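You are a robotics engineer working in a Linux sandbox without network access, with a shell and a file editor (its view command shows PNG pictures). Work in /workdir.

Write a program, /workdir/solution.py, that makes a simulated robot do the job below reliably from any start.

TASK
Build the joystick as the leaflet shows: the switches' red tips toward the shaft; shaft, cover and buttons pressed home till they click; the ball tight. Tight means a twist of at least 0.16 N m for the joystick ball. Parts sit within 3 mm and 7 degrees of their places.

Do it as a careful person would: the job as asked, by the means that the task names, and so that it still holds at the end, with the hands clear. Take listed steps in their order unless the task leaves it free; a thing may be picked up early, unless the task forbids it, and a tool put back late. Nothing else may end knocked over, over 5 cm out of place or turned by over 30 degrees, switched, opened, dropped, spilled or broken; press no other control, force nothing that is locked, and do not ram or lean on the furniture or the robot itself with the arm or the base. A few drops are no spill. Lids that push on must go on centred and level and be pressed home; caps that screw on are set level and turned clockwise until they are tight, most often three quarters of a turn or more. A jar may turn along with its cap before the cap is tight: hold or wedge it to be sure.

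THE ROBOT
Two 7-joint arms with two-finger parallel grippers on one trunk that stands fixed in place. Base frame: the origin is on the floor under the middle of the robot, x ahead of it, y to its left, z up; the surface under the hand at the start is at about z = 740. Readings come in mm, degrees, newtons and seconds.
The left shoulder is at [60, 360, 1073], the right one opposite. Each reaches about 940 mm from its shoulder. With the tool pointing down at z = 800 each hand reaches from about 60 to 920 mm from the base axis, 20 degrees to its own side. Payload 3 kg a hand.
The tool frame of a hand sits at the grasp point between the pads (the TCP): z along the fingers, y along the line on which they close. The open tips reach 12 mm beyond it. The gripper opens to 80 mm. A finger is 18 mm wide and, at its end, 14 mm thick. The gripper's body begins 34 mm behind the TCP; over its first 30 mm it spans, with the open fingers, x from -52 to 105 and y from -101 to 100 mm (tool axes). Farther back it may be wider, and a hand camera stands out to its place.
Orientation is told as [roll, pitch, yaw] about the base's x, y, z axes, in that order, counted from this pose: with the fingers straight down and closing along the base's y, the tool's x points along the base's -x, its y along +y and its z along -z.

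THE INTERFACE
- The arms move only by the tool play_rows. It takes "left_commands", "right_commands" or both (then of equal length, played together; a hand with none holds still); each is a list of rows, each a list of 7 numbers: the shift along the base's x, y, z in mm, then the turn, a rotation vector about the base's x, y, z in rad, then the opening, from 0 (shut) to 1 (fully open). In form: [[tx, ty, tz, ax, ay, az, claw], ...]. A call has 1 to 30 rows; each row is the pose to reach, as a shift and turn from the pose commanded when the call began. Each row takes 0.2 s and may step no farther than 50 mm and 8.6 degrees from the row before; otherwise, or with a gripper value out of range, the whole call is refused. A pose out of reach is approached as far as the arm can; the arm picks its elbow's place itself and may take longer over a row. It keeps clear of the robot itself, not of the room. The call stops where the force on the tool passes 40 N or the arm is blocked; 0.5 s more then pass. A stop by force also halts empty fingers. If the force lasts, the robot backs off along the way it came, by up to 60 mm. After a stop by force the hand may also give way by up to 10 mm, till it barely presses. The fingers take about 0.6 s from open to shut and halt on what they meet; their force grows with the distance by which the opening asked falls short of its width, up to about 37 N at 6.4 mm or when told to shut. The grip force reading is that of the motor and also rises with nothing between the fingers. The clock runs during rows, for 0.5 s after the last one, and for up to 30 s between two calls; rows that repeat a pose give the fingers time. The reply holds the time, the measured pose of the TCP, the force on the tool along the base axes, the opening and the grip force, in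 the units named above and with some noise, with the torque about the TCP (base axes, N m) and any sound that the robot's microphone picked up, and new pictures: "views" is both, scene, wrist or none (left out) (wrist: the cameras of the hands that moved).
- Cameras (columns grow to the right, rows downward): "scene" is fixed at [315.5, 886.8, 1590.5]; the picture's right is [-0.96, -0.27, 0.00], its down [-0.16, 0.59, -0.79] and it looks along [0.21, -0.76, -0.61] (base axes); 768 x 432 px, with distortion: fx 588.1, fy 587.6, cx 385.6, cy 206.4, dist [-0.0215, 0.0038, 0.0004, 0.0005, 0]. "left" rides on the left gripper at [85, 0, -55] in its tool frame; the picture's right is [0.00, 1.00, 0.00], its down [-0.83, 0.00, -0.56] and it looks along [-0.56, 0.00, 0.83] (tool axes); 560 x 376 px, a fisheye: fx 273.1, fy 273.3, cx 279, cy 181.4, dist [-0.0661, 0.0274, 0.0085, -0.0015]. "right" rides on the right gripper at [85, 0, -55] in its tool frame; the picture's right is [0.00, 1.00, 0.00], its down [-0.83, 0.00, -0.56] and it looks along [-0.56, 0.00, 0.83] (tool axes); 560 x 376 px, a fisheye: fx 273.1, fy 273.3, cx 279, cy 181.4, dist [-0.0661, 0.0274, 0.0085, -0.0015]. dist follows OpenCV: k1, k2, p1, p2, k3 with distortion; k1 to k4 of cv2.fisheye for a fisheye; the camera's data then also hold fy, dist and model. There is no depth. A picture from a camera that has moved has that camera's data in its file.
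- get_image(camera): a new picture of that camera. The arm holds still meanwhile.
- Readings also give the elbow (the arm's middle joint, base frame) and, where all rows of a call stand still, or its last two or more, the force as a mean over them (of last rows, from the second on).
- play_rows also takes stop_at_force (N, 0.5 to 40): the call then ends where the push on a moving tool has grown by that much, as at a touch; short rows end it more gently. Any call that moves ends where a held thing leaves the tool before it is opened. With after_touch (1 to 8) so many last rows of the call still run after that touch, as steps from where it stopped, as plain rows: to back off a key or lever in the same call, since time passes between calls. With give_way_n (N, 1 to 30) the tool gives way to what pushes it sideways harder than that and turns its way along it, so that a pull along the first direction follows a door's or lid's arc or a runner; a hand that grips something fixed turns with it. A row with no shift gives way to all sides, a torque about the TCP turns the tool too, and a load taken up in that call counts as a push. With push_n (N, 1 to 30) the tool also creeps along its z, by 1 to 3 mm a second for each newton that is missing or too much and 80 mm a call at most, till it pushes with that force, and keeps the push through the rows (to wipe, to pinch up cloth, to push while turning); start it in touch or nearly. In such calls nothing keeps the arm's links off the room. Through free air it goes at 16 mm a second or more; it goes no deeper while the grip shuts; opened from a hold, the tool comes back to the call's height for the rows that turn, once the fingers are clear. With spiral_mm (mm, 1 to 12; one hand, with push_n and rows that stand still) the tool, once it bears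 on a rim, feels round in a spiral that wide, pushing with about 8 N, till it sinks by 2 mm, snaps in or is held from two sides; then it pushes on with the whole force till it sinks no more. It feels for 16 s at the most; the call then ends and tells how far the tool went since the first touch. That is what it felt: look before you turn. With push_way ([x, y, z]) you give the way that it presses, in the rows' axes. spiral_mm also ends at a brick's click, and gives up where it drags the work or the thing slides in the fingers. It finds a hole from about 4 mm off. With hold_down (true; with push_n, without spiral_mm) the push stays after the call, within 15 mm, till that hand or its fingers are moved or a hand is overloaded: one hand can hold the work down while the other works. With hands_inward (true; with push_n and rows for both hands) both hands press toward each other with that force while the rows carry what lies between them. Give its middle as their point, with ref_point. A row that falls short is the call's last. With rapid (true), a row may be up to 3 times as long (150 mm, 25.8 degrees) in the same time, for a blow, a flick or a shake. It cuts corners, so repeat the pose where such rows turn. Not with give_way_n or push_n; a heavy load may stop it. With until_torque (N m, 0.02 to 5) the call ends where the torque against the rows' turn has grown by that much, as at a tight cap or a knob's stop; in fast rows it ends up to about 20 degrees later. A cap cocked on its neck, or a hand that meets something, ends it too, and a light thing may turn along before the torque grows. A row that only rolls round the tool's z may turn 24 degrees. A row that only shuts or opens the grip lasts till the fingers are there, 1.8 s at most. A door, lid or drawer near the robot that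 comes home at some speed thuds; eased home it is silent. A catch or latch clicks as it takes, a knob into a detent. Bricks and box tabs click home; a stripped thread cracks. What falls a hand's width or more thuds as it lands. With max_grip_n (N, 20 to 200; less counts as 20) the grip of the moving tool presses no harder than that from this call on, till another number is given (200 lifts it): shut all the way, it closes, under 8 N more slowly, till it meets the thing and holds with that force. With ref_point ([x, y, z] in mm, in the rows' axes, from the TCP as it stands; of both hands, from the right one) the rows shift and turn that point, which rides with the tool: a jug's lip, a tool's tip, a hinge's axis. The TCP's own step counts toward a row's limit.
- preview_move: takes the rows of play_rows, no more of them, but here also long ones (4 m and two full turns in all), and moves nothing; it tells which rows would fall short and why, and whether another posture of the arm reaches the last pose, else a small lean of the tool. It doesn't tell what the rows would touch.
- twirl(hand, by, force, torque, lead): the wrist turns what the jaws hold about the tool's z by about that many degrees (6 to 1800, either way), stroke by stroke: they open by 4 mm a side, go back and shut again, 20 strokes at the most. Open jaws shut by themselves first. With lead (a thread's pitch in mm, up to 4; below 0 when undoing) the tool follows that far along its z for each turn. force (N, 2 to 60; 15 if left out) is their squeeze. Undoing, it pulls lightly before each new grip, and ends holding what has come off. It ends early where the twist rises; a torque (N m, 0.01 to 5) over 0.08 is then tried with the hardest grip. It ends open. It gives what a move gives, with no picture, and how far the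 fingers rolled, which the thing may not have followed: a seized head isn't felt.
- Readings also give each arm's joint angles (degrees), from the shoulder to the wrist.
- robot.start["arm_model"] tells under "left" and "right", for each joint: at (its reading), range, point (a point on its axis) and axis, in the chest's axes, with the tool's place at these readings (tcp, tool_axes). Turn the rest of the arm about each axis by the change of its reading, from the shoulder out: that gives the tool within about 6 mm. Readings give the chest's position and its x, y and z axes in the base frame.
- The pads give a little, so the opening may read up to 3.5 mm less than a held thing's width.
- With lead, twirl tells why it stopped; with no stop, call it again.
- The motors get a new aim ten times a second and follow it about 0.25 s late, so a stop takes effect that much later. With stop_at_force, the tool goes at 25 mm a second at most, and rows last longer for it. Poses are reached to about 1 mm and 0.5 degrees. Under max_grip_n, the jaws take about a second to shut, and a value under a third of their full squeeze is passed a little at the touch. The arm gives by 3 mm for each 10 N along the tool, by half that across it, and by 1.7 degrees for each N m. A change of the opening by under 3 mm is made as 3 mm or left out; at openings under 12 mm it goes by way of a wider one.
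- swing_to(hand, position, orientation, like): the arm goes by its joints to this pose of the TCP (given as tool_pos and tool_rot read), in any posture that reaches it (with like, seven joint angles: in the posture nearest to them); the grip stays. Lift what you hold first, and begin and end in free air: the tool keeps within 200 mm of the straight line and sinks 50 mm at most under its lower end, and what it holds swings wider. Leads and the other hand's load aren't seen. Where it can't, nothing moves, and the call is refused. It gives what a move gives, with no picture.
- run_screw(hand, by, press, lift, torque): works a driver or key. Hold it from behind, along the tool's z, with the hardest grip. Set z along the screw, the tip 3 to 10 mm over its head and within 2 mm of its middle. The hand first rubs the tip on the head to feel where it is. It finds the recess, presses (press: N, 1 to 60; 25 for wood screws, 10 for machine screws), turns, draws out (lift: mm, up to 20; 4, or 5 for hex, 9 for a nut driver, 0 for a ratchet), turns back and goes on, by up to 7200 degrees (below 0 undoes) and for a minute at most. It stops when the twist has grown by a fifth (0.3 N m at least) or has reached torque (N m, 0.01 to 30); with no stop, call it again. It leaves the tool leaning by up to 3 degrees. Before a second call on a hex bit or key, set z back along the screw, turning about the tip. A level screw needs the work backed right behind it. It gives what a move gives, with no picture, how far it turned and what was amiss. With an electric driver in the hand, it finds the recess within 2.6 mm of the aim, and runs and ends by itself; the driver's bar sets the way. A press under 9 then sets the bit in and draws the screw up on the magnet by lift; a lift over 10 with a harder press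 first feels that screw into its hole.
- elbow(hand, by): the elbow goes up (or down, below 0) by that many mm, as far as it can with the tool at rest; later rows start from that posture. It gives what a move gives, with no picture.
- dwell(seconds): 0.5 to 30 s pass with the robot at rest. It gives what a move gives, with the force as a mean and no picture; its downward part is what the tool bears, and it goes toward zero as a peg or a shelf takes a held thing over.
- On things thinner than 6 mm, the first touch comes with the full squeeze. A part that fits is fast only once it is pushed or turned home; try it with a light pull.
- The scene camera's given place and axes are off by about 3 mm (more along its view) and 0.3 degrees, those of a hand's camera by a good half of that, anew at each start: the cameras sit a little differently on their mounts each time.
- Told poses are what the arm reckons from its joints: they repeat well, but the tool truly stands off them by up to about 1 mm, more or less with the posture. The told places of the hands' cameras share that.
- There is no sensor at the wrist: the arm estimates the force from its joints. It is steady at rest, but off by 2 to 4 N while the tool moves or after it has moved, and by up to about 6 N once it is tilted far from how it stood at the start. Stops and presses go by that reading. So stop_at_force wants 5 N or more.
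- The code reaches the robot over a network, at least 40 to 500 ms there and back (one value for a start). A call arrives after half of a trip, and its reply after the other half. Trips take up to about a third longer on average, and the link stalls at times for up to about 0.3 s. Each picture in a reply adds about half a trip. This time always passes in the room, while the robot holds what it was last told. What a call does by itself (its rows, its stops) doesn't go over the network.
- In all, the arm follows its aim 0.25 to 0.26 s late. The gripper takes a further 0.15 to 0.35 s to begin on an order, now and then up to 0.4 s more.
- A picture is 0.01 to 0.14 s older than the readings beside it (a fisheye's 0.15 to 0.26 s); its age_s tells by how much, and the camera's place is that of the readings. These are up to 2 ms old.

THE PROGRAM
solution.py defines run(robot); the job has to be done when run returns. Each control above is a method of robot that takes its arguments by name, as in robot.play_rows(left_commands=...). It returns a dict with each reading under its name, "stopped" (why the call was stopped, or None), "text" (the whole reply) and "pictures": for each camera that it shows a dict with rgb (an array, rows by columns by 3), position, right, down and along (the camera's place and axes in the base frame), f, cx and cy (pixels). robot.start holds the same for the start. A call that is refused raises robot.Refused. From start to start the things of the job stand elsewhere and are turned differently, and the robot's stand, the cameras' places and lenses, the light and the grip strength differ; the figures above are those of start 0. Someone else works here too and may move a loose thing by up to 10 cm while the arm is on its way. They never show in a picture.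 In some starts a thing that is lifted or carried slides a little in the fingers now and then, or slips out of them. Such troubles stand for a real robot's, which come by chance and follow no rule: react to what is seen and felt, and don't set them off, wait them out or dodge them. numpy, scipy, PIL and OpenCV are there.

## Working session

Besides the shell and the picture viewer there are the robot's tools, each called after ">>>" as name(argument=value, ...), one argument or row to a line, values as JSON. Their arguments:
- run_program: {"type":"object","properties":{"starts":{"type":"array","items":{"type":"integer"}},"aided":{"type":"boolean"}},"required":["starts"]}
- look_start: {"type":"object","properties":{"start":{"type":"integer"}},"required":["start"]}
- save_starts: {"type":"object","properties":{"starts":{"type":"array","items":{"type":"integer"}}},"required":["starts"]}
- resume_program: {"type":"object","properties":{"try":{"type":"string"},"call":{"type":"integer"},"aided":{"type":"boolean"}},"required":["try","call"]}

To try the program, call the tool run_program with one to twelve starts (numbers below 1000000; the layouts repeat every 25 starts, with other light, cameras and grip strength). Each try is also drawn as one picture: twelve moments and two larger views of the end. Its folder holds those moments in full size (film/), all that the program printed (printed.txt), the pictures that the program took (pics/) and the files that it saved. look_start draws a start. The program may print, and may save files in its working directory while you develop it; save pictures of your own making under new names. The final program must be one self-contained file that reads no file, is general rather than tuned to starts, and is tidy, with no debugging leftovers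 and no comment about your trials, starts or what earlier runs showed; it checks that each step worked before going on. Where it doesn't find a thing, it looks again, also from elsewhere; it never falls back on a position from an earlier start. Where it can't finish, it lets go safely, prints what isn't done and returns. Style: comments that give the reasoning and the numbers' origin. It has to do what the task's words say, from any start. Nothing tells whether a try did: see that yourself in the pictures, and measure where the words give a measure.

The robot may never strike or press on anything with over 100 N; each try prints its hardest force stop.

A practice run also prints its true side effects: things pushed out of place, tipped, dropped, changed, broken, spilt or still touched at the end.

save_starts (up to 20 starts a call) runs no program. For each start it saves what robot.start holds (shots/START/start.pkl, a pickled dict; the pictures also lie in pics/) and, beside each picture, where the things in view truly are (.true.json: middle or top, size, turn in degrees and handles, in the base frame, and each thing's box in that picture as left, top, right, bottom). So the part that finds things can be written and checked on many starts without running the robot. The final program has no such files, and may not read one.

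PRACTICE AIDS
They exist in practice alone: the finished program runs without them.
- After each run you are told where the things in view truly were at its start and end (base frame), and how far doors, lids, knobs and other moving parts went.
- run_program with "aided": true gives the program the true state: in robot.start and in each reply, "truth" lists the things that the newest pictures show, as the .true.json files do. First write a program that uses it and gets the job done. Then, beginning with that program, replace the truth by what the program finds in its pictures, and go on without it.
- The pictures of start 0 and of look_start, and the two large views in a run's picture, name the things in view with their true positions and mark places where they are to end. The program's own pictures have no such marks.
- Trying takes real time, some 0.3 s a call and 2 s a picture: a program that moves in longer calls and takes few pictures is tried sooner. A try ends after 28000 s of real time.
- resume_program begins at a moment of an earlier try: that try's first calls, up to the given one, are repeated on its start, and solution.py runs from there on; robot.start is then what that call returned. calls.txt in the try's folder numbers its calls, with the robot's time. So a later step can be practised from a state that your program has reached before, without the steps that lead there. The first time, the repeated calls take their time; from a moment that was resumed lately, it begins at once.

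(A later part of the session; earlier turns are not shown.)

```bash
cd /workdir; cat src/e_arm.py src/f_bench.py
```

```text
# -------------------------------------------------------------------------------- the arms

DOWN = np.diag([-1.0, 1.0, -1.0])  # the tool's axes at roll = pitch = yaw = 0
CAMERA = np.array([85.0, 0.0, -55.0])  # its place in the tool frame
WIDE = 80.0  # the gripper's full opening
ROW_TURN = 8.0  # a row may turn by 8.6 degrees


class Trouble(Exception):
    """A step did not go as planned. It may leave in doubt how a part lies that is within
    `radius` of where `suspect` was."""

    def __init__(self, message, suspect=None, radius=15):
        super().__init__(message)
        self.suspect, self.radius = suspect, radius


class Stuck(Exception):
    """A step can't be finished, and trying it again would not help."""


def facing(yaw, lean=0):
    """A tool orientation. At yaw 0 the camera is on the robot's side of the fingers; a lean
    turns the fingers toward the camera's side."""
    return turn(Z, yaw) @ turn(Y, lean) @ DOWN


def swing_and_yaw(R):
    """Splits a tool orientation into a yaw and the swing (a rotation vector) that follows it."""
    axis = np.cross(-Z, R[:, 2])
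    swing = unit(axis) * np.arctan2(np.linalg.norm(axis), -R[2, 2])
    return swing, bearing((Rotation.from_rotvec(-swing).as_matrix() @ R @ DOWN)[:, 0])


# The right elbow swings out by up to 130 mm as the hand turns, and drifts, and there is a wall on
# that side. So before each part the arm takes up a posture with its elbow tucked in. These joint
# angles come from the arm model.
REST, TUCKED = Pose(facing(45), (600, -250, 950)), (40, 10.5, -29, 125.5, 8, 45, -39)


class Arm:
    """One arm. Rows count from the pose last commanded, so that pose is kept as `aim`."""

    def __init__(self, robot, side):
        self.robot, self.side = robot, side
        self.sign = 1 if side == 'left' else -1
        self.shoulder = np.array([60.0, 360.0 * self.sign, 1073.0])
        self.mid_roll = -45 if side == 'left' else 37  # 45 by the arm model; 8 less when tucked in
        self.mount = Pose()  # how the camera sits off its told place
        self.held = None  # the part in the fingers, with its pose in the tool frame
        self.clicks = 0  # how many have been heard so far
        self.stopped = None  # why a call was last stopped
        # Where it waits for the other arm. The right one keeps its elbow off the wall there.
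        self.parking = Pose(facing(0), (340, 400, 1055)) if side == 'left' else REST + (0, -120, 30)
        self.note(robot.start)
        self.aim, self.opening = self.tool, WIDE

    def note(self, reply):
        self.reply = reply
        angles = reply[self.side + '_tool_rot']
        self.tool = Pose(Rotation.from_euler('xyz', angles, degrees=True).as_matrix() @ DOWN,
                         reply[self.side + '_tool_pos'])
        self.width = reply[self.side + '_width']
        self.clicks += any(word in line for line in reply['text'].splitlines()
                           if line.startswith('heard') for word in ('snap', 'click'))
        if self.held and (self.width < 4 or 'left the tool' in reply['text']):
            lost, self.held, self.aim = Thing(self.held.kind, self.tool @ self.held.pose), None, self.tool
            raise Trouble(f'the {lost.kind.name} slipped out of the fingers', lost, np.inf)

    def wrist_roll(self, pose):
        """About how far the last joint is from the middle of its range of 2 x 164 degrees."""
        return wrap(swing_and_yaw(pose.R)[1] - bearing(pose.p - self.shoulder) - self.mid_roll)

    def spare_reach(self, pose):
        """How much farther the arm could stretch. By the arm model the wrist's joints cross
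        207 mm behind the TCP and 88 mm to the side, and 719 mm from the shoulder at most."""
        wrist = (pose @ (0, 0, -207) - self.shoulder) @ pose.R
        return 719 - np.hypot(np.hypot(wrist[0], wrist[1]) - 88, wrist[2])

    def reaches(self, pose):
        return self.spare_reach(pose) > 4 and abs(self.wrist_roll(pose)) < 157

    def within_reach(self, pose):
        """The pose, drawn toward the shoulder as far as is needed."""
        while self.spare_reach(pose) < 8:
            pose = pose + 5 * unit((self.shoulder - pose.p) * (1, 1, 0))
        return pose

    def path(self, start, end, step):
        """Poses in a straight line, turning the way round that the wrist allows."""
        (swing0, yaw0), (swing1, yaw1) = swing_and_yaw(start.R), swing_and_yaw(end.R)
        roll = (self.wrist_roll(end) - self.wrist_roll(start)
                + bearing(end.p - self.shoulder) - bearing(start.p - self.shoulder))
        spin = np.hypot(roll, np.degrees(np.linalg.norm(swing1 - swing0)))
        n = int(max(1, np.ceil(np.linalg.norm(end.p - start.p) / step), np.ceil(spin / ROW_TURN)))
        # Half steps at both ends keep the hand from jerking what it carries.
        shares = np.r_[0.5, np.arange(1, n), n - 0.5, n] / n if n > 1 else [1.0]
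        return [Pose(Rotation.from_rotvec(swing0 + t * (swing1 - swing0)).as_matrix()
                     @ facing(yaw0 + t * roll), start.p + t * (end.p - start.p)) for t in shares]

    def rows(self, poses):
        return {self.side + '_commands': [np.r_[self.aim.step_to(pose), self.opening / WIDE].tolist()
                                          for pose in poses]}

    def confirms(self, *poses):
        """Whether the robot's own preview finds the way through these poses in reach."""
        way = [pose for a, b in zip((self.aim, *poses), poses) for pose in self.path(a, b, 45)]
        way = way[::-(len(way) // 30 + 1)][::-1]
        return 'fall short' not in self.robot.preview_move(**self.rows(way))['text']

    def play(self, poses, **options):
        """Runs through the poses. Returns False if the call was stopped on the way."""
        for first in range(0, len(poses), 30):
            rows = self.rows(poses[first:first + 30])
            try:
                self.note(self.robot.play_rows(**rows, views='none', **options))
            except self.robot.Refused as refusal:
                raise Trouble(f'a move was refused: {refusal}') from refusal
            self.aim = poses[first:first + 30][-1]
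            if self.reply['stopped']:
                self.aim, self.stopped = self.tool, self.reply['stopped']
                if 'leant on' in self.reply['text']:
                    self.note(self.robot.elbow(hand=self.side, by=100))
                return False
        return True

    def move(self, pose):
        """A straight move through free air."""
        if np.allclose(pose.p, self.aim.p, atol=0.2) and np.allclose(pose.R, self.aim.R, atol=0.002):
            return
        for _ in range(2):
            if not self.play(self.path(self.aim, pose, 20 if self.held else 45)):
                raise Trouble(f'the {self.side} arm was stopped: {self.stopped}')
            if np.linalg.norm(self.tool.p - pose.p) > 2:
                self.settle()  # stretched far out, the arm is slower
            if np.linalg.norm(self.tool.p - pose.p) < 2.5:
                # After a stop the commanded pose is known only roughly. In free air the hand
                # scatters about it by half a millimetre, so a running mean finds it again.
                self.aim = self.aim.stepped(0.2 * self.aim.step_to(self.tool), self.aim.p)
                return
            self.aim = self.tool
        raise Trouble(f'the {self.side} arm falls short of {pose.p.round()}')

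    def lower(self, goal, force=8, step=3):
        """Goes down to the goal, or till it meets this force. Returns whether it did meet it."""
        start = self.aim
        if self.play(self.path(start, goal, step), stop_at_force=force):
            return False
        share = (start.p[2] - self.tool.p[2]) / (start.p[2] - goal.p[2])
        self.aim = Pose(goal.R, start.p + share * (goal.p - start.p))
        return True

    def press(self, force):
        """Presses down with this force, and eases off. The arm gives by about 0.5 mm a newton."""
        if not self.lower(self.aim + Z * -(8 + 0.5 * force), force, step=1):
            self.play([self.aim + Z * (self.tool.p[2] - self.aim.p[2])])

    def push(self, poses, force, **options):
        """Runs through the poses while the hand finds the height at which it pushes down so."""
        self.play(poses, push_n=force, push_way=[0, 0, -1], **options)
        self.aim = Pose(self.aim.R, (*self.aim.p[:2], self.tool.p[2]))

    def swing(self, pose, joints):
        """Takes up the posture nearest to these joint angles. Returns whether there was a way."""
        angles = Rotation.from_matrix(pose.R @ DOWN).as_euler('xyz', degrees=True)
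        for _ in range(2):
            try:
                self.note(self.robot.swing_to(hand=self.side, position=pose.p.tolist(),
                                              orientation=angles.tolist(), like=list(joints)))
            except self.robot.Refused:
                self.note(self.robot.elbow(hand=self.side, by=100))
                continue
            self.aim = self.tool if self.reply['stopped'] else pose
            return not self.reply['stopped']
        return False

    def set_opening(self, opening):
        if opening != self.opening:
            self.opening = opening
            self.play([self.aim] * 3)

    def settle(self):
        """After a quick move the hand creeps for a moment, and a picture is 0.25 s old."""
        self.note(self.robot.dwell(seconds=0.7))

    def look(self):
        self.settle()
        picture = self.robot.get_image(camera=self.side)['pictures'][self.side]
        return View(picture, self.mount, self.tool, self.width, self.held)


# ---------------------------------------------------------------------------- the workplace

MARGINS = (2, 4, 7, 11)  # free room round the hand, from barely enough to ample
POCKETS = np.vstack([box(37.7, 16.6, 0, 1).skin(3), box(16.6, 37.7, 0, 1).skin(3)])  # on the base


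def disc(radius):
    return np.uint8(np.hypot(*np.ogrid[-radius:radius + 1, -radius:radius + 1]) <= radius + 0.3)


@lru_cache
def hand_skin(opening, pitch):
    solids = hand_solids(opening)
    return np.vstack([s.skin(pitch) for s in solids[:6]] + [s.skin(max(pitch, 6)) for s in solids[6:]])


class Bench:
    """The parts that were found, and a map, 1 mm a cell, of how high everything else stands."""
    SIZE = (780, 1120)

    def __init__(self, base):
        self.base = base
        self.things = [base]
        self.table = base.pose.p[2]
        self.corner = base.middle[:2] - (330, 560)
        self.clutter = np.zeros(self.SIZE, np.float32)
        self.mat = np.zeros(self.SIZE, bool)
        self.wall = -np.inf  # the y of the wall on the right
        self.failed = []  # poses of the hand in which it did not get hold of a part

    def loose(self, kind):
        return [thing for thing in self.things if thing.kind is kind and not thing.seated]

    @property
    def anchor(self):
        """What shows where the joystick is: the base, or the cover once that is on."""
        return next((thing for thing in self.things if thing.kind is COVER and thing.seated), self.base)

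    def on_block(self, thing):
        return (thing.kind in (SHAFT, WASHER) and thing.pose.tilt < 1
                and abs(thing.pose.p[2] - self.table - BLOCK_Z) < 0.5)

    def stands(self, thing):
        """Whether a part is upright, on the table or on the block."""
        return thing.pose.tilt < 1 and any(abs(thing.pose.p[2] - z) < 0.5
                                           for z in rest_heights(thing.kind, self.table))

    def missing(self, kind):
        return kind.count - sum(thing.kind is kind for thing in self.things)

    def failures(self, tool):
        """How often the hand has tried about this pose in vain."""
        return sum(np.linalg.norm(step[:3]) < 10 and np.linalg.norm(step[3:]) < 0.6
                   for step in map(tool.step_to, self.failed))

    def cells(self, points):
        cells = np.clip(points[..., :2] - self.corner, 0, np.array(self.SIZE) - 1).astype(int)
        return cells[..., 0], cells[..., 1]

    def move_base(self, pose):
        """What has been built so far goes along with the base."""
        change = pose @ self.base.pose.inverse
        for thing in self.things:
            if thing.seated:
                moved = change @ thing.pose
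                thing.pose = upright(*moved.p, moved.yaw)

    def map_clutter(self, views):
        """Whatever has neither the mat's colour nor the table's, and is no known part, is in the
        way. Pictures don't tell how high it is, so the map assumes the worst that is likely."""
        xs, ys = (c + np.arange(0, n, TopView.CELL) for c, n in zip(self.corner, self.SIZE))
        seen = bare = mat = 0
        for view in views:
            top = TopView(view, self.table, xs, ys, self.things)
            clear = top.seen & (top.rgb.max(-1) < 250)  # glare takes the colour away
            seen = seen + clear
            bare = bare + (clear & view.has_colour(top.rgb, 'mat', 'wood'))
            mat = mat + (clear & view.has_colour(top.rgb, 'mat'))
        mat = ndimage.binary_opening(ndimage.binary_closing(2 * mat > seen, disc(8)), disc(12))
        clutter = ndimage.binary_opening(bare < 0.5 * seen, disc(3))
        # The leaflet is a wide thing behind the base. Some of its pictures have the table's
        # colour, so fewer views suffice to show it. It leans back by 35 degrees: it rises by
        # 1.45 mm for each mm behind its foot.
        paper = ndimage.binary_opening(bare < 0.7 * seen, disc(2))
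        paper[xs < self.base.middle[0] + 60] = False
        labels, _ = ndimage.label(ndimage.binary_dilation(paper, disc(3)))
        paper &= np.isin(labels, [n + 1 for n, (_, across) in enumerate(ndimage.find_objects(labels))
                                  if (across.stop - across.start) * TopView.CELL > 200])
        behind = np.cumsum(np.maximum.accumulate(paper, 0), 0) * TopView.CELL
        # Other things lie flat. What hides the table all along the mat's right side is a wall.
        heights = np.maximum(np.minimum(1.45 * behind, 290), 24 * clutter)
        walled = (clutter[mat.any(1)].mean(0) > 0.85) & (ys < self.base.middle[1])
        self.wall = max(ys[walled], default=-np.inf) + TopView.CELL
        # The mat is a rectangle, whatever hides parts of it.
        mat = np.outer(mat.sum(1) > 0.2 * mat.sum(1).max(), mat.sum(0) > 0.2 * mat.sum(0).max())
        cell = np.ones((int(TopView.CELL),) * 2, bool)
        self.clutter, self.mat = np.kron(heights, cell).astype(np.float32), np.kron(mat, cell)


class Obstacles:
    """The heights that a hand has to stay above, for each of the margins."""

    def __init__(self, bench, without=()):
        self.bench = bench
        heights = bench.clutter.copy()
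        for thing in bench.things:
            if thing not in without:
                points = thing.pose @ thing.kind.skin
                np.maximum.at(heights, bench.cells(points), points[:, 2] - bench.table)
        np.maximum.at(heights, bench.cells(bench.base.pose @ POCKETS), BRACKET_Z)
        self.heights = []
        for margin in MARGINS:
            grown = cv2.dilate(heights, disc(margin))
            self.heights.append(bench.table + np.where(grown > 0, grown + 1 + margin / 3, 1))

    def rise(self, points, level=-1):
        """By how much the points would have to rise to keep that margin."""
        return np.max(self.heights[level][self.bench.cells(points)] - points[..., 2])

    def room(self, points):
        """How many of the margins the points keep."""
        gap = points[:, 1].min() - self.bench.wall
        return next((n for n, margin in enumerate(MARGINS)
                     if gap < margin or self.rise(points, n) > 0), len(MARGINS))

    def hand_room(self, tool, *openings):
        return self.room(tool @ np.vstack([hand_skin(opening, 3) for opening in openings]))
```

```bash
cd /workdir; cat src/g_planning.py; cat dev/tail.py; cat dev/sub.py
```

```text
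# -------------------------------------------------------------------------------- planning

EVERY_15, EVERY_30 = tuple(range(0, 360, 15)), tuple(range(0, 360, 30))
FLAT_GAP = 3.5  # a washer that lies flat is approached to within this, and the rest is felt
LEANS = (0, 10, -10, 20, -20, 30, 40)  # leaning the hand adds up to 130 mm to its reach


@dataclass
class Grip:
    """How a kind of part is taken. The finger tips end 12 mm below the TCP."""
    height: float  # of the TCP over the part's origin
    width: float  # what the opening reads then: 1 to 2 mm less than the part's size
    opening: float  # on the way down
    turns: tuple = EVERY_15  # of the hand against the part
    floor: float = 2  # the tips stay this far above the part's origin
    lean: float = 0  # the most with which the part can still be seated
    shifts: tuple = (0,)  # of the fingers off the part's middle, along the tool's x


GRIPS = {
    # By its ends, and above the walls of the pockets, which are 3.6 mm high.
    SWITCH: Grip(17.5, 26.9, 42, (90, 270)),
    SHAFT: Grip(32, 8.4, 26, lean=20),
    BUSH: Grip(18.5, 18.0, 36),
    # By its collar, which has twelve flats.
    COVER: Grip(51, 38.6, 58, EVERY_30, floor=COVER_Z + 1.5, lean=10),
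    # By its flange, so that the tips stay above the cover.
    BUTTON: Grip(32.5, 27.4, 44),
    # By its rim, where that stands out over the ridge of the block.
    WASHER: Grip(10.5, 35.2, 46, floor=-6, lean=30),
    SLEEVE: Grip(17, 14.0, 30),
    BALL: Grip(18.5, 33.3, 50),
}
# A part that lies close to something else is first moved with a grip that needs less room: off
# its middle and opened less, and a switch also by its sides or by opposite corners.
SPARE_GRIPS = {
    SWITCH: [Grip(15, 18.0, 34, (0, 180)), Grip(15, 29.3, 46, (60, 120, 240, 300)),
             Grip(17.5, 26.9, 34, (90, 270), shifts=(0, 5, -5, 10, -10)),
             Grip(17.5, 18.0, 26, (0, 180), shifts=(0, 6, -6)),
             Grip(17.5, 14.8, 23, (0, 180), shifts=(15, -15))],
    **{kind: [replace(GRIPS[kind], opening=GRIPS[kind].width + 9, shifts=(0, 5, -5))]
       for kind in (BUSH, BUTTON, SLEEVE, BALL)},
}


@dataclass(eq=False)
class Seat:
    """A part's place in the finished joystick, in the base's frame."""
    name: str
    kind: Kind
    pose: Pose
    entry: float  # from this far above its place the part is guided by a pocket, hole or the shaft
    # The part is in if the hand comes down to within this of its place. A ledge stops it higher.
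    inside: float
    ledge: float = None  # that ledge's height, if a part that has slid could be taken to be on it
    turns: tuple = EVERY_15  # with which it fits
    short: float = 0  # it is let go this far above its place, and slides home
    clicks: bool = False


SHAFT_TOP = SOCKET_Z + 58
COVER_SEAT = 8.5
COLLAR_TOP = COVER_SEAT + COLLAR_Z
# In the order of the leaflet. Each switch is turned so that its red tip points at the shaft.
SEATS = [
    *[Seat(f'switch {n + 1}', SWITCH, upright(yaw=90 * n) @ upright(POCKET_R, 0, BOARD_Z, 90),
           BRACKET_Z - BOARD_Z, 1.3, ledge=4, turns=(0,)) for n in range(4)],
    Seat('shaft', SHAFT, upright(z=SOCKET_Z), 6.5, 3.7, ledge=6.5, turns=(0, 90, 180, 270),
         short=1.5, clicks=True),
    # The gripper's body would meet the shaft's top before the bush is down.
    Seat('bush', BUSH, upright(z=25.3), SHAFT_TOP - 25.3, 20, short=5),
    Seat('cover', COVER, upright(z=COVER_SEAT), SHAFT_TOP - COVER_SEAT - COVER_Z + 4, 3.8, ledge=6.5,
         turns=(0,), short=1.5, clicks=True),
    *[Seat(f'button {n + 1}', BUTTON, upright(*hole, COVER_SEAT + COVER_Z - 18.5), 18.5, 12,
           short=5, clicks=True) for n, hole in enumerate(HOLES)],
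    # The finger tips reach below the washer and meet the collar first.
    Seat('washer', WASHER, upright(z=COLLAR_TOP), SHAFT_TOP - COLLAR_TOP, 9, short=6),
    Seat('sleeve', SLEEVE, upright(z=COLLAR_TOP + 3), SHAFT_TOP - COLLAR_TOP - 3, 7.5, short=1),
    # The ball is set on the end of the thread, and goes 6 mm farther down as it is screwed on.
    Seat('ball', BALL, upright(z=SHAFT_TOP - 1.3), 1.3, np.inf),
]


@dataclass
class Grasp:
    arm: Arm
    thing: Thing
    grip: Grip
    hand: Pose  # the tool's pose in the part's frame
    lean: float
    merit: float
    turn: float = None  # with which the part then goes into its seat


def comfort(arm, tool):
    """Highest where the arm is neither stretched out nor near the end of its wrist's roll."""
    return min(arm.spare_reach(tool), 40) / 40 - max(abs(arm.wrist_roll(tool)) - 110, 0) / 50


def grasps(obstacles, arm, thing, grip):
    """The ways in which this arm can take the part where it lies, the best first."""
    found = []
    flat = thing.kind is WASHER and not obstacles.bench.on_block(thing)
    for lean in (0,) if flat else LEANS:
        tips = 12 * np.cos(np.radians(lean)) + 9.5 * abs(np.sin(np.radians(lean)))
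        height = max(grip.height, tips + (FLAT_GAP if flat else grip.floor))
        for yaw, shift in product(grip.turns, grip.shifts):
            hand = Pose(facing(yaw, lean), turn(Z, yaw) @ (shift, 0, height))
            tool = thing.pose @ hand
            # The map leaves the part out, but the camera must not come down on it or the table.
            if arm.reaches(tool) and (hand @ (114, 0, -42))[2] > max(grip.floor, 0) + 10:
                room = obstacles.hand_room(tool, grip.opening, grip.width)
                if room:
                    merit = (2 * np.sqrt(room) + comfort(arm, tool) - (abs(lean) + abs(shift)) / 10
                             - 3 * obstacles.bench.failures(tool))
                    found.append(Grasp(arm, thing, grip, hand, abs(lean), merit))
    return sorted(found, key=lambda grasp: -grasp.merit)


def release_opening(grip):
    return grip.width + 9


def best_turn(bench, obstacles, arm, seat, held, start):
    """The turn with which the part is best put into its seat, or None if there is no room."""
    grip, options = GRIPS[seat.kind], []
    for angle in seat.turns:
        tool = bench.base.pose @ seat.pose @ upright(z=seat.short + 3, yaw=angle) @ held.inverse
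        if arm.reaches(tool):
            room = obstacles.hand_room(tool, release_opening(grip), grip.width)
            effort = abs(arm.wrist_roll(tool) - arm.wrist_roll(start)) / 300
            if room:
                options.append((2 * np.sqrt(room) + comfort(arm, tool) - effort, angle))
    return max(options)[1] if options else None


def direct_grasp(bench, arm, thing, seat):
    """The best grasp with which the part can be taken and seated in one go, or None."""
    # The shaft passes between the fingers, with more room than a map of heights can show.
    grip = GRIPS[thing.kind]
    obstacles = Obstacles(bench, [thing, *(t for t in bench.things if t.kind is SHAFT and t.seated)])
    for grasp in grasps(Obstacles(bench, [thing]), arm, thing, grip):
        if grasp.lean <= grip.lean:
            tool = thing.pose @ grasp.hand
            grasp.turn = best_turn(bench, obstacles, arm, seat, grasp.hand.inverse, tool)
            if grasp.turn is not None and arm.confirms(tool + Z * 60, tool):
                return grasp
    return None


def set_down_height(kind, held, R):
    """For a held part with this orientation: how far its origin is above the table when it or
    the hand comes down there, and how far it then has to fall."""
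    part = (kind.skin @ R.T)[:, 2].min()
    hand = ((Pose(R) @ held.inverse) @ hand_skin(40, 8))[:, 2].min() - 1.5
    return -min(part, hand), max(part - hand, 0)


def free_place(bench, arm, thing, held, grip, taker, R=np.eye(3), retakes=None):
    """A pose on the mat at which this arm can put the part down, upright or with the orientation
    R, and from which `taker` can take it by one of the `retakes`: by default, its usual grips.
    Places near where it lies come first."""
    obstacles, kind, options = Obstacles(bench, [thing]), thing.kind, []
    blocked = (obstacles.heights[0] > bench.table + 2) | ~bench.mat
    free = cv2.distanceTransform(np.uint8(~blocked), cv2.DIST_L2, 3)
    rest = Pose(R, Z * set_down_height(kind, held, R)[0])
    hand, outline = rest @ held.inverse, rest @ kind.skin[::len(kind.skin) // 150 + 1]
    final = GRIPS[kind]
    retakes = retakes or [Pose(facing(yaw), rest.p + Z * max(final.height, 14)) for yaw in final.turns]
    for cell in np.argwhere(free[::15, ::15] > 25) * 15:
        for yaw in EVERY_30:
            place = upright(*(bench.corner + cell), bench.table, yaw)
            tool = place @ hand
            # Leaning far toward or away from the shoulder would bring the wrist down on the table.
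            low_wrist = hand.tilt < 125 and abs(tool.R[:2, 2] @ unit((tool.p - arm.shoulder)[:2])) > 0.4
            if arm.reaches(tool) and taker.spare_reach(place @ retakes[0]) > 20 and not low_wrist:
                gap = free[bench.cells(place @ outline)].min()
                if gap > 8:
                    options.append((min(gap, 45) / 10 + comfort(arm, tool)
                                    - apart(place.p, thing.pose.p) / 150, place))
    for _, place in sorted(options, key=lambda option: -option[0])[:600]:
        if (obstacles.hand_room(place @ hand, release_opening(grip)) > 2
                and any(taker.reaches(place @ retake)
                        and obstacles.hand_room(place @ retake, final.opening) > 2 for retake in retakes)
                and arm.confirms(place @ hand)):
            return place @ rest
    return None


# How a fallen part is pinched: at which heights along its axis, and the tilt from which it comes
# back upright by itself (two thirds of the angle at which its middle is over its foot's edge).
PINCHES = {SWITCH: ([5.15], 38), SHAFT: ([40, 30, 20], 3), BUSH: ([6.75], 38), BUTTON: ([21.2], 27),
           WASHER: ([1.5], 50), SLEEVE: ([6.15], 35), BALL: ([15.5], 3)}
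BACK_LEAN = -25  # the camera then just clears the table


def pinch_grasps(obstacles, arm, thing):
    """Grasps of a fallen part in which the fingers close along a level line."""
    kind, R = thing.kind, thing.pose.R
    if kind is SWITCH:
        lines = [(bearing(axis), width) for axis, width in zip(R.T, (26.9, 18, 9.3)) if abs(axis[2]) < 0.45]
    else:
        turns = EVERY_30[:6] if thing.pose.tilt > 172 else [bearing(R[:, 2]) + 90]
        lines = [(angle, GRIPS[kind].width) for angle in turns]
    for (angle, width), side, lean, height, shift in product(
            lines, (-90, 90), (BACK_LEAN, -20, -10, 0, 15, 30, 45), PINCHES[kind][0], (0, 5, -5)):
        grip, point = Grip(height, width, width + 11), thing.pose @ (0, 0, height)
        tool = Pose(facing(angle + side, lean), point + turn(Z, angle + side) @ (shift, 0, 3))
        skin = np.vstack([hand_skin(grip.opening, 3), hand_skin(width, 3)])
        tool += Z * max(0, obstacles.rise(tool @ skin, 0) + 0.3)
        across, _, along = tool.inverse @ point
        inside = (tool.inverse @ thing.pose) @ kind.skin
        # The pads have to reach past the middle of a round part; a flat face can be held higher.
        if (along < (13 if kind is SWITCH else 10.5) and abs(across) < 8 and arm.reaches(tool)
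                and not any(solid.holds(inside).any() for solid in hand_solids(grip.opening))
                and (room := obstacles.hand_room(tool, grip.opening))):
            merit = np.sqrt(room) - np.hypot(across, along) / 5 - 3 * obstacles.bench.failures(tool)
            yield Grasp(arm, thing, grip, thing.pose.inverse @ tool, abs(lean), merit)


def righting_plans(bench, arm, thing):
    """Ways to set a fallen part down nearer to upright, by leaning the hand over between taking
    it and letting go: the grasp, the part's new orientation, and the grasp that has to follow.
    Where no way gains enough, the part is only moved to where there is room for that."""
    kind, plans = thing.kind, []

    def tilt(R):
        angle = Pose(R).tilt
        return min(angle, 180 - angle) if kind in RINGS else angle

    for grasp in pinch_grasps(Obstacles(bench, [thing]), arm, thing):
        held = grasp.hand.inverse
        turned = [facing(0, lean) @ held.R for lean in range(-50, 82, 2)]
        options = [R for R in turned if set_down_height(kind, held, R)[1] < (0.1 if kind is SHAFT else 5)]
        if not options:
            continue
        # A switch does not topple over its tip.
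        R = min(options, key=lambda R: tilt(R) - 40 * (kind is SWITCH and tilt(R) > 90) * R[2, 1])
        if tilt(R) < PINCHES[kind][1]:
            plans.append((20 - tilt(R) / 10 + grasp.merit, grasp, R, None))
            continue
        gain = tilt(thing.pose.R) - tilt(R)
        if gain < 64 or kind is SHAFT:  # a switch topples at 57 degrees
            gain, R = 0, min(options, key=lambda R: np.linalg.norm(R[2] - thing.pose.R[2]))
        onward = tilt(turn(Y, 5) @ R) < tilt(turn(Y, -5) @ R)
        point = R @ (0, 0, PINCHES[kind][0][0])
        retake = Pose(facing(0 if onward else 180, BACK_LEAN), (*point[:2], 17))
        plans.append((gain / 5 - 8 * (gain > 0) * (kind is SWITCH) * abs(R[2, 0]) + grasp.merit, grasp, R, [retake]))
    return [plan[1:] for plan in sorted(plans, key=lambda plan: -plan[0])]


def drag_plan(bench, arm, thing):
    """For a part that can't be grasped where it lies: the pose in which the shut finger tips
    touch its top, and the shift that brings it to more room and nearer to the arm. Or None."""
    obstacles, skin = Obstacles(bench, [thing]), thing.pose @ thing.kind.skin
    low = skin[:, 2].min()
    free = cv2.distanceTransform(np.uint8(obstacles.heights[0] < low + 5), cv2.DIST_L2, 3)
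    shifts = []
    for angle in EVERY_15:
        way = np.linspace(0, 45, 10)[:, None] * (turn(Z, angle) @ X)
        gaps = [free[bench.cells(skin + shift)] for shift in way]
        if all(np.sum(gap == 0) <= np.sum(gaps[0] == 0) for gap in gaps) and gaps[-1].min() > 0:
            reach = arm.spare_reach(Pose(facing(0), thing.middle + way[-1]))
            shifts.append((min(gaps[-1].min(), 25) + min(reach, 0) + 20 * bench.mat[bench.cells(thing.middle + way[-1])],
                           angle))
    if not shifts:
        return None
    shift = 45 * (turn(Z, max(shifts)[1]) @ X)
    # The cover is dragged by its flat top, beside the collar and clear of the holes.
    points = (thing.pose @ [(x, y, COVER_Z) for x, y in product((-40, 38, 90), (-40, 0, 40))]
              if thing.kind is COVER else skin[skin[:, 2] > thing.top - 1])
    for point in sorted(points, key=lambda point: apart(point, thing.middle)):
        for lean, yaw in product((0, 20, 35, 48), range(0, 360, 15)):
            R = facing(bearing(point - arm.shoulder) + yaw, lean)
            tool = Pose(R, point - R @ (-9.5 * np.sign(lean), 0, 12))
            inside = (tool + Z * 2).inverse @ skin
            if (arm.reaches(tool) and arm.reaches(tool + shift)
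                    and all(obstacles.hand_room(tool + share * shift, 0) for share in (0, 0.5, 1))
                    and not any(solid.holds(inside).any() for solid in hand_solids(0))
                    and arm.confirms(tool + Z * 15, tool, tool + shift)):
                return tool, shift
    return None


def carried_points(arm):
    points = hand_skin(round(arm.width), 8)
    return np.vstack([points, arm.held.pose @ arm.held.kind.skin[::3]]) if arm.held else points


def vantage(bench, arm, tool):
    """The pose, brought into reach, drawn away from the wall and raised well clear of everything."""
    obstacles, points = Obstacles(bench), carried_points(arm)
    for _ in range(4):  # each of the three may undo another
        tool = arm.within_reach(tool)
        tool += Y * max(0, bench.wall + 15 - (tool @ points)[:, 1].min())
        tool += Z * max(0, obstacles.rise(tool @ points) + 8)
    return tool


def route(bench, arm, goal):
    """Way points to the goal: up, across and down, no higher than need be. Where turning on the
    way would swing the hand over something tall, it turns before, after, or over the base."""
    obstacles, start, points, options = Obstacles(bench), arm.aim, carried_points(arm), []
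    # Someone may have moved a small part into the way, so longer trips stay above them all.
    small = [thing.top for thing in bench.things if not thing.seated and thing.top < bench.table + 40]
    floor = max(small, default=bench.table) + 5 if apart(start.p, goal.p) > 60 else bench.table

    def least_height(pose):
        swept = pose @ points
        return pose.p[2] + max(obstacles.rise(swept) + 8, floor - swept[:, 2].min())

    for via in (None, start.p, goal.p, bench.base.middle):
        stops = [start, goal] if via is None else [start, Pose(start.R, via), Pose(goal.R, via), goal]
        stops = [Pose(stop.R, (*stop.p[:2], goal.p[2])) for stop in stops]
        if all(arm.reaches(stop) for stop in stops[1:-1]):
            way = [pose for a, b in zip(stops, stops[1:]) for pose in arm.path(a, b, 15)]
            z = max(map(least_height, way))
            graze = max(0, bench.wall + 10 - min((pose @ points)[:, 1].min() for pose in way))
            options.append((max(z, goal.p[2]) + 40 * (via is not None) + 50 * graze, z, stops))
    _, z, stops = min(options, key=lambda option: option[0])
    cruise = max(z, goal.p[2])
    levels = [(stops[0], max(z, start.p[2]))]
    if arm.held:
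        # A part that slips out should not fall far: the hand stays low as long as it can.
        way, low = arm.path(stops[0], stops[1], 15), max(least_height(stops[0]), start.p[2])
        free = next((n for n, pose in enumerate(way) if least_height(pose) > low + 2), len(way))
        if free > 3 and cruise > low + 15:
            levels = [(stops[0], low), (way[free - 1], low), (way[free - 1], cruise)]
    levels += [(stop, cruise) for stop in stops[1:]]
    first, *rest = [Pose(stop.R, (*stop.p[:2], height)) for stop, height in levels]
    return [first, *(pose if arm.spare_reach(pose) > 0 else arm.within_reach(pose) for pose in rest), goal]


# ---- debugging tail
import builtins, pickle, time, traceback
_f = open('log.txt', 'w'); _views = []; _state = {'clock': 0}
def print(*a):
    builtins.print(*a, file=_f, flush=True)
def _s(a):
    if isinstance(a, Thing): return f'{a.kind.name}({a.pose.p[0]:.1f},{a.pose.p[1]:.1f},{a.pose.p[2]:.1f} y{a.pose.yaw:.1f} t{a.pose.tilt:.1f} s{a.score:.2f})'
    if isinstance(a, np.ndarray): return str(a.round(2).tolist())
    if isinstance(a, (float, np.floating)): return f'{a:.2f}'
    return str(a)
def trace(tag, *a):
    if len(a) >= 2 and isinstance(a[0], Thing) and isinstance(a[1], Thing):
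        ax = a[2] if len(a) > 2 else np.eye(3)
        d = a[1].pose.step_to(a[0].pose); d[:3] = a[0].middle - a[1].middle
        print(f' {_state["clock"]:.0f} v{len(_views)-1} {tag}', _s(a[0]), 'd', _s(d[:3] @ ax), _s(np.degrees(d[3:] @ ax).round(1)))
        if _views: _views[-1][-1].append((tag, a[0].kind.name, a[0].pose.R, a[0].pose.p, a[0].score))
    else: print(f' {_state["clock"]:.0f} v{len(_views)-1} {tag}', *map(_s, a))
class _Spy:
    def __init__(s, robot): s.r = robot; s.n = 0; s.start = robot.start; s.Refused = robot.Refused
    def __getattr__(s, name):
        def call(**k):
            r = getattr(s.r, name)(**k); s.n += 1
            _state['clock'] = r.get('clock', _state['clock'])
            extra = [l for l in r['text'].split('\n') if l.startswith(('heard', 'fingers', 'strokes'))]
            if name == 'dwell': pass
            elif name != 'get_image':
                side = k.get('hand') or ('left' if 'left_commands' in k else 'right')
                builtins.print(s.n, name, side[0], r.get('clock'), r.get(side + '_tool_pos'), r.get(side + '_tool_rot'), r.get(side + '_width'), r.get(side + '_contact_force'), r.get(side + '_moment'), 'E', r.get(side + '_elbow'), r.get(side + '_joint angles'), {a: b for a, b in k.items() if 'commands' not in a and a != 'views'}, r['stopped'], extra, file=_c, flush=True)
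                if extra or (r['stopped'] and 'changed by as much' not in r['stopped']): print(f'   #{s.n}', name, (r['stopped'] or '')[:150], *extra)
            elif r.get('truth'): _state['truth'] = r['truth']
            return r
        return call
_c = open('calls.log', 'w')
_look = Arm.look
def _look2(self):
    self.settle()
    picture = self.robot.get_image(camera=self.side)['pictures'][self.side]
    _views.append((self.robot.n, picture, (self.mount.R, self.mount.p), (self.tool.R, self.tool.p), self.width, _state.get('truth'), []))
    return View(picture, self.mount, self.tool, self.width, self.held)
Arm.look = _look2
_install = Job.install
def _install2(self, seat):
    print(f'== {seat.name} #{self.robot.n} t={_state["clock"]:.0f}')
    b = self.bench
    _state.setdefault('saves', {})[self.robot.n] = dict(seat=seat.name, table=b.table, corner=b.corner, wall=b.wall, clutter=b.clutter[::2, ::2].astype(np.float16), mat=b.mat[::2, ::2], things=[(t.kind.name, t.pose.R, t.pose.p, t.seated) for t in b.things], mount=(self.right.mount.R, self.right.mount.p))
    _install(self, seat)
Job.install = _install2
_run = run
def run(robot):
    t0 = time.time()
    try: _run(_Spy(robot))
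    except Exception: print(traceback.format_exc())
    print(f'clock {_state["clock"]:.0f} real {time.time() - t0:.0f} cpu {time.process_time():.0f}')
    pickle.dump((_views, _state.get('saves')), open('views.pkl', 'wb'))
    builtins.print(''.join(open('log.txt').readlines()[-2:]))
def sub(p,a,b,n=1):
    s=open(p).read(); assert a in s,(p,a[:60]); open(p,'w').write(s.replace(a,b) if n==0 else s.replace(a,b,n))
def between(p,a,b,new):
    s=open(p).read(); i=s.index(a); j=s.index(b,i) if b else len(s); open(p,'w').write(s[:i]+new+s[j:])
A,B,C,D,E,F,G,H=['/workdir/src/'+n+'.py' for n in ('a_geometry','b_parts','c_vision','d_finding','e_arm','f_bench','g_planning','h_job')]
T='/workdir/dev/tail.py'
```

```bash
cd /workdir; sed -n 1,400p src/h_job.py
```

```text
# --------------------------------------------------------------------------------- the job

TABLE_GUESS = 740  # from the data sheet; the true height is felt with the finger tips
TIGHT = 0.16  # N m, as the task asks
BALL_TORQUE = 0.3  # where screwing stops: on the move, the wrist's reading is off by 0.1 or so

# Camera places over the base's middle, and the hand's lean there.
SURVEY = ([((-120, y, 310), 20) for y in (240, 90, -80, -230)]
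          + [((-20, y, 280), 2) for y in (-150, 0, 150)])

# The right hand shows the underside of a part to the left camera, which looks at it level.
SHOW, SHOWING = Pose(facing(-90, 70), (520, -60, 1050)), (21, 0, -3, 135, 87, 64, 49)
VIEWPOINTS = [Pose(facing(yaw, -56), place) for yaw, place in ((-90, (520, 30, 1060)), (-60, (470, 25, 1060)))]


class Job:
    def __init__(self, robot):
        self.robot = robot
        self.left, self.right = Arm(robot, 'left'), Arm(robot, 'right')
        self.bench = None
        self.overview = []  # the pictures of the last survey
        self.ball_fell = False
        self.rng = np.random.default_rng(0)  # a second look is taken from a little elsewhere
        self.done = []

    # ---- getting about

    def travel(self, arm, goal):
        other = self.left if arm is self.right else self.right
        if apart(other.aim.p, other.parking.p) > 20:
            for pose in route(self.bench, other, other.parking):
                other.move(pose)
        for pose in route(self.bench, arm, goal):
            arm.move(pose)

    def tuck_elbow(self):
        self.travel(self.right, REST)
        self.right.swing(REST, TUCKED)

    def look_from(self, camera, lean):
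        """A picture from high above the table."""
        arm, R = self.right, facing(0, lean)
        arm.move(arm.within_reach(Pose(R, camera - R @ CAMERA)))
        return arm.look()

    def look_round(self, point, height=65):
        """Pictures of a place from four sides."""
        arm, views = self.right, []
        self.tuck_elbow()
        arm.set_opening(WIDE)
        for yaw in (170, 80, -10, -100):
            R = facing(bearing(point - arm.shoulder) + yaw)
            self.travel(arm, vantage(self.bench, arm, Pose(R, point + Z * height)))
            views.append(arm.look())
        return views

    def look_down(self, arm, tool, height):
        """A picture of the place that `tool` is over, from `height` above that pose. The hand
        steps aside so that the camera looks down steeply: then a fault in height matters little."""
        aside = unit(tool.R[:, 0] * (1, 1, 0)) * np.clip(40 - (tool.R @ CAMERA)[:2] @ unit(tool.R[:2, 0]), -45, 0)
        self.travel(arm, vantage(self.bench, arm, tool + aside + Z * height))
        return arm.look()

    # ---- finding

    def find_base(self):
        for camera in ((480, -180, 1120), (520, 50, 1120), (620, -250, 1100), (420, -330, 1120)):
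            found = notice(self.look_from(np.array(camera), 12), [BASE], TABLE_GUESS)
            if found:
                return max(found, key=lambda thing: thing.score)
        raise Trouble('the base is not to be seen')

    def set_up(self):
        """Finds the base, the camera's true place on the hand, the parts and the table's height."""
        arm = self.right
        self.left.move(self.left.parking)
        arm.move(REST)
        arm.swing(REST, TUCKED)
        arm.set_opening(WIDE)
        base = self.find_base()
        views, heading = [], bearing(base.pose.p - arm.shoulder)
        for yaw in (-100, -10, 80, 170):
            R = facing(heading + yaw)
            pose = arm.within_reach(Pose(R, base.pose.p + Z * 115 + R @ (-45, 0, 0)))
            if not views:
                arm.move(pose + Z * 60)
            arm.move(pose)
            views.append(arm.look())
        arm.mount, pose = calibrate(views, base.pose)
        self.bench = bench = Bench(Thing(BASE, pose, seated=True))
        for attempt in range(3):
            self.survey(elsewhere=attempt > 0)
            if not any(map(bench.missing, LOOSE_KINDS)):
                break
        rise = self.feel_board() - BOARD_Z - bench.table
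        bench.table += rise
        for thing in bench.things:
            thing.pose += Z * rise
        arm.mount, bench.base.pose = calibrate(views, bench.base.pose)
        self.travel(arm, arm.aim + Z * 90)
        arm.set_opening(WIDE)
        self.track_base([arm.look()])

    def feel_board(self):
        """The height of the base's board, by touching its bare end."""
        arm, obstacles = self.right, Obstacles(self.bench)
        spot = self.bench.base.pose @ (62, 0, BOARD_Z + 12)
        tools = [Pose(facing(yaw), spot) for yaw in EVERY_15]
        tool = max((tool for tool in tools if arm.reaches(tool)),
                   key=lambda tool: obstacles.hand_room(tool + Z * 6, 0) + comfort(arm, tool))
        arm.set_opening(0)
        self.travel(arm, tool + Z * 25)
        if not arm.lower(tool + Z * -20, force=6, step=1.6):
            raise Trouble('the base is not where it was seen')
        return arm.tool.p[2] - 12

    def survey(self, elsewhere):
        """Looks over the whole table, and finds the joystick and all loose parts anew."""
        bench, arm, anchor = self.bench, self.right, self.bench.anchor
        arm.move(Pose(arm.aim.R, (*arm.aim.p[:2], max(arm.aim.p[2], bench.table + 200))))
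        arm.set_opening(WIDE)
        middle = bench.base.middle * (1, 1, 0) + Z * bench.table + self.rng.uniform(-25, 25, 3) * elsewhere
        self.overview = views = [self.look_from(middle + place, lean) for place, lean in SURVEY]
        if refit(views, anchor, reaches=(2, 1.5)).score < SURE:
            for found in identify(views, [anchor.kind], anchor.pose.p[2])[:1]:
                bench.move_base(found.pose @ anchor.pose.inverse @ bench.base.pose)
        built = [thing for thing in bench.things if thing.seated]
        kinds = [kind for kind in LOOSE_KINDS if sum(t.kind is kind for t in built) < kind.count]
        bench.things = choose(identify(views, kinds, bench.table), built)
        bench.map_clutter(views)

    def find_again(self, views, thing, reaches=(7, 5, 3, 2, 1.5)):
        """Fits a part close up, where it was last seen."""
        others = [other for other in self.bench.things
                  if other is not thing and apart(other.middle, thing.middle) < 150]
        seen = refit(views, thing, 0.5, reaches, others)
        trace('again', seen, thing)
        if seen.score < (SURE if self.bench.stands(thing) else 0.7 * SURE):
            raise Trouble(f'the {thing.kind.name} is no longer where it was', thing)
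        thing.pose = seen.pose

    # ---- taking

    def pick(self, grasp):
        arm, thing, grip, bench = grasp.arm, grasp.thing, grasp.grip, self.bench
        bench.failed.append(thing.pose @ grasp.hand)  # till the part is in the fingers
        views = [self.look_down(arm, thing.pose @ grasp.hand, 75)]
        arm.set_opening(grip.opening)
        self.find_again(views, thing)
        tool = thing.pose @ grasp.hand
        self.travel(arm, tool + Z * (thing.top + 37 - tool.p[2]))
        views.append(arm.look())
        self.find_again(views, thing, (4, 3, 2, 1.5))
        tool = thing.pose @ grasp.hand
        for block in bench.loose(BLOCK) if bench.on_block(thing) else ():
            # The shaft's square foot is out of sight, but its hole is square with the block.
            self.find_again(views, block)
            thing.pose = upright(*thing.pose.p, block.pose.yaw)
        arm.move(Pose(tool.R, (*tool.p[:2], arm.aim.p[2])))
        if arm.lower(tool, step=4) and arm.tool.p[2] > tool.p[2] + 2:
            raise Trouble(f'the fingers met something on their way to the {thing.kind.name}', thing)
        if thing.kind is WASHER and not bench.on_block(thing):
            arm.lower(tool + Z * -8, force=5, step=1)
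        arm.set_opening(0)
        if abs(arm.width - grip.width) > 3:
            arm.set_opening(grip.opening)
            raise Trouble(f'the fingers did not close on the {thing.kind.name} as they should', thing)
        held = arm.tool.inverse @ thing.pose
        # Closing, the fingers draw the part to their middle and square its flats with themselves.
        if thing.kind.symmetry:
            held.R = grasp.hand.inverse.R
        held.p[1] = grasp.hand.inverse.p[1]
        arm.held = Thing(thing.kind, held)
        bench.failed.pop()
        bench.things.remove(thing)

    def let_go(self, arm, opening):
        """Opens the fingers and rises clear of the part, which is returned."""
        thing = Thing(arm.held.kind, arm.tool @ arm.held.pose)
        arm.held = None
        arm.set_opening(opening)
        self.bench.things.append(thing)
        arm.move(arm.aim + Z * max(thing.top + 25 - arm.aim.p[2], 15))
        return thing

    def put_down(self, arm, pose):
        """Sets the held part on the mat, and returns it."""
        tool, opening = pose @ arm.held.pose.inverse, arm.width + 9
        self.travel(arm, tool + Z * 10)
        spare = (tool @ hand_skin(round(opening), 8))[:, 2].min() - self.bench.table
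        arm.lower(tool + Z * -np.clip(spare - 0.7, 0, 4), force=6, step=2)
        thing = self.let_go(arm, opening)
        if pose.tilt < PINCHES.get(thing.kind, (0, 3))[1]:
            thing.pose = upright(*thing.pose.p[:2], rest_heights(thing.kind, self.bench.table)[0],
                                 thing.pose.yaw)
        return thing

    def put_back(self, arm):
        """Puts the held part on a free place, as it is tilted in the upright hand."""
        held = Thing(arm.held.kind, arm.tool @ arm.held.pose)
        R = facing(0) @ arm.held.pose.R if held.kind is BALL else np.eye(3)
        place = free_place(self.bench, arm, held, arm.held.pose, Grip(0, round(arm.width), 0), self.right, R)
        if not place:
            raise Trouble(f'there is no room to put the {held.kind.name} down')
        return self.put_down(arm, place)

    def free_hand(self, arm):
        """Raises the hand clear of the parts, and puts down what it holds."""
        arm.move(arm.within_reach(arm.aim + Z * max(0, TABLE_GUESS + 150 - arm.aim.p[2])))
        if arm.held:
            self.put_back(arm)
            self.free_hand(arm)

    def ways_to_take(self, thing, without=()):
        """All grasps of a part, if the things in `without` were gone: by its usual grip first."""
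        obstacles = Obstacles(self.bench, [thing, *without])
        for grip in (GRIPS[thing.kind], *SPARE_GRIPS.get(thing.kind, [])):
            for arm in (self.right, self.left):
                ways = ((grasp, thing.pose @ grasp.hand) for grasp in grasps(obstacles, arm, thing, grip))
                yield from islice((grasp for grasp, tool in ways if arm.confirms(tool + Z * 60, tool)), 3)

    def fetch(self, thing):
        """Moves a part to where the right hand can take it properly, and sets it upright or nearer
        to that. Returns the part as it should then lie, or None if there is no way."""
        if thing.fallen:
            plans = (plan for arm in (self.right, self.left)
                     for plan in righting_plans(self.bench, arm, thing)[:12]
                     if arm.confirms(thing.pose @ plan[0].hand))
        else:
            plans = ((grasp, np.eye(3), None) for grasp in self.ways_to_take(thing))
        for grasp, R, retakes in plans:
            place = free_place(self.bench, grasp.arm, thing, grasp.hand.inverse, grasp.grip, self.right,
                               R, retakes)
            if place:
                trace('fetch', grasp.arm.side, thing, grasp.lean, grasp.grip.width, place.p, place.tilt)
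                self.pick(grasp)
                thing = self.put_down(grasp.arm, place)
                self.tuck_elbow()
                return thing
        return None

    def drag(self, thing):
        """Slides a part along with the finger tips on its top. Returns it, or None if it can't."""
        for arm in (self.right, self.left):
            if plan := drag_plan(self.bench, arm, thing):
                (tool, shift), before = plan, thing.pose
                self.find_again([self.look_down(arm, tool, 75)], thing)
                tool += thing.pose.p - before.p
                arm.set_opening(0)
                self.travel(arm, arm.within_reach(tool + Z * 20))
                arm.move(tool + Z * 6)
                arm.lower(tool + Z * -6, force=5, step=1.5)
                arm.push(arm.path(arm.aim, arm.aim + shift, 3), 5)
                arm.move(arm.aim + Z * 30)
                thing.pose += shift
                trace('drag', arm.side, thing, shift)
                self.tuck_elbow()
                return thing
        return None

    def make_room(self, thing):
        """Moves a neighbour that keeps the fingers from a part. Returns whether it could."""
        def can_take(*without):
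            if thing.fallen:
                return any(pinch_grasps(Obstacles(self.bench, [thing, *without]), self.right, thing))
            return any(self.ways_to_take(thing, without))

        if can_take():
            return False
        near = sorted((other for other in self.bench.things if other is not thing and not other.seated
                       and other.kind not in (BLOCK, SHAFT) and apart(other.middle, thing.middle) < 200),
                      key=lambda other: apart(other.middle, thing.middle))
        return any(can_take(other) and self.fetch(other) for other in near)

    def gather(self):
        """Small parts far behind the base can be reached only with the hand leaning over it, so
        they are brought nearer while the base is still flat. The tall ones go first."""
        for kind in (BALL, BUTTON, BUSH, SLEEVE, SWITCH):
            for thing in self.bench.loose(kind):
                tool = Pose(facing(0), thing.pose.p + Z * GRIPS[kind].height)
                if max(arm.spare_reach(tool) for arm in (self.left, self.right)) < 5:
                    self.fetch(thing)

    def choose_grasp(self, seat):
        """How the right hand is to take a part for the seat. It is fetched first if need be."""
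        for _ in range(4):
            things = self.bench.loose(seat.kind)
            if not things:
                raise Trouble(f'no loose {seat.kind.name} is to be seen')
            options = [direct_grasp(self.bench, self.right, thing, seat) for thing in things]
            if any(options):
                return max(filter(None, options), key=lambda grasp: grasp.merit)
            if not any(map(self.fetch, things)) and not any(map(self.make_room, things)):
                dragged = next(filter(None, map(self.drag, things)), None)
                if not dragged:
                    break
                self.set_right(self.examine_again(dragged))
        raise Trouble(f'there is no way to get at the {seat.kind.name}')

    # ---- parts that have fallen

    def examine(self, kind, place):
        """Looks from all sides at a place where a part may lie. Returns the part, or None."""
        bench = self.bench
        views = self.look_round(place, {COVER: 110, SHAFT: 80}.get(kind, 65))
        others = [t for t in bench.things if t is not bench.base and apart(t.middle, place) < 120]
        for place in stray_places(views, bench, kind, place, 36, 1.5)[:2]:
            thing = recognise(views, kind, place, others)
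            trace('examined', thing)
            if thing.score > SURE:
                break
        else:
            return None
        if kind is BALL:
            middle = thing.pose @ (Z * BALL.sphere[1])
            thing.pose = ball_pose(middle, ball_axis(views, middle))
        elif kind in RINGS and thing.pose.tilt > 90:
            thing.pose = thing.pose.stepped(np.r_[0, 0, 0, thing.pose.R[:, 0] * np.pi], thing.middle)
        if thing.pose.tilt < 6:
            rest = min(rest_heights(kind, bench.table), key=lambda z: abs(z - thing.pose.p[2]))
            z = rest if abs(rest - thing.pose.p[2]) < 3.5 else thing.pose.p[2]
            foot = thing.middle - turn(Z, thing.pose.yaw) @ kind.middle
            thing.pose = upright(*foot[:2], z, thing.pose.yaw)
        bench.things.append(thing)
        return thing

    def examine_again(self, expected):
        """Finds out how a part has come to rest that was turned over or dragged."""
        self.bench.things.remove(expected)
        thing = self.examine(expected.kind, expected.pose @ expected.kind.spot[0])
        if not thing:
            raise Trouble(f'the {expected.kind.name} is not where it was put', expected, np.inf)
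        if thing.kind is BALL and thing.pose.tilt < 1:  # its hole is out of sight
            thing.pose = ball_pose(thing.pose @ (Z * BALL.sphere[1]), expected.pose.R[:, 2])
        return thing

    def show_underside(self):
        """Pictures that the left camera takes of the underside of what the right hand holds."""
        left, right, views = self.left, self.right, []
        self.tuck_elbow()
        if not right.swing(SHOW, SHOWING):
            raise Trouble('the right hand can not be turned to the left camera')
        left.set_opening(WIDE)
        for pose in VIEWPOINTS:
            left.move(pose)
            views.append(left.look())
        left.move(left.parking)
        right.swing(REST, TUCKED)
        return views

    def check_ball(self, ball):
        """Picks up a ball that seems to stand and looks for its hole. Returns it as it then lies."""
        arm = self.right
        grasp = next((grasp for grasp in self.ways_to_take(ball) if grasp.arm is arm), None)
        if not grasp:
            return self.fetch(ball) or ball
        self.pick(grasp)
        views = self.show_underside()
        ball = Thing(BALL, SHOW @ arm.held.pose)
        middle = fit(views, BALL, ball.pose, (4, 4, 4), (0, 0, 0)).pose @ (Z * BALL.sphere[1])
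        # A hole that shows neither from above nor from below is on the side away from the camera.
        axis = ball_axis(views, middle, SHOW.R @ -X)
        arm.held.pose = SHOW.inverse @ ball_pose(ball.pose @ (Z * BALL.sphere[1]), axis)
        ball = self.put_back(arm)
        self.ball_fell = not self.bench.stands(ball)
        return ball

    def set_right(self, thing):
        """Stands a part on the mat again, in as many steps as that takes."""
        for _ in range(10):
            if not self.bench.stands(thing):
                moved = self.fetch(thing) or self.drag(thing)
                if moved:
                    thing = self.examine_again(moved)
                elif not self.make_room(thing):
                    break
            elif thing.kind is BALL and self.ball_fell:
                thing = self.check_ball(thing)
            else:
                return
        raise Trouble(f'the {thing.kind.name} can not be set upright', thing)

    def find_strays(self, trouble):
        """Finds the parts that the survey has missed or that the trouble has left in doubt."""
        bench, suspect, known = self.bench, trouble.suspect, self.bench.things
        self.survey(elsewhere=True)
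        near, doubtful = suspect.middle if suspect else bench.base.middle, []
        if suspect and suspect.kind in STRAYS:
            doubtful = [thing for thing in bench.loose(suspect.kind)
                        if apart(thing.middle, near) < trouble.radius and not bench.on_block(thing)
                        and not any(other is not suspect and other.kind is thing.kind
                                    and apart(other.middle, thing.middle) < 5 for other in known)]
            bench.things = [thing for thing in bench.things if thing not in doubtful]
        for kind in STRAYS:
            if bench.missing(kind):
                for place in stray_places(self.overview, bench, kind, near, 400, 4)[:3]:
                    if bench.missing(kind):
                        self.examine(kind, place)
```

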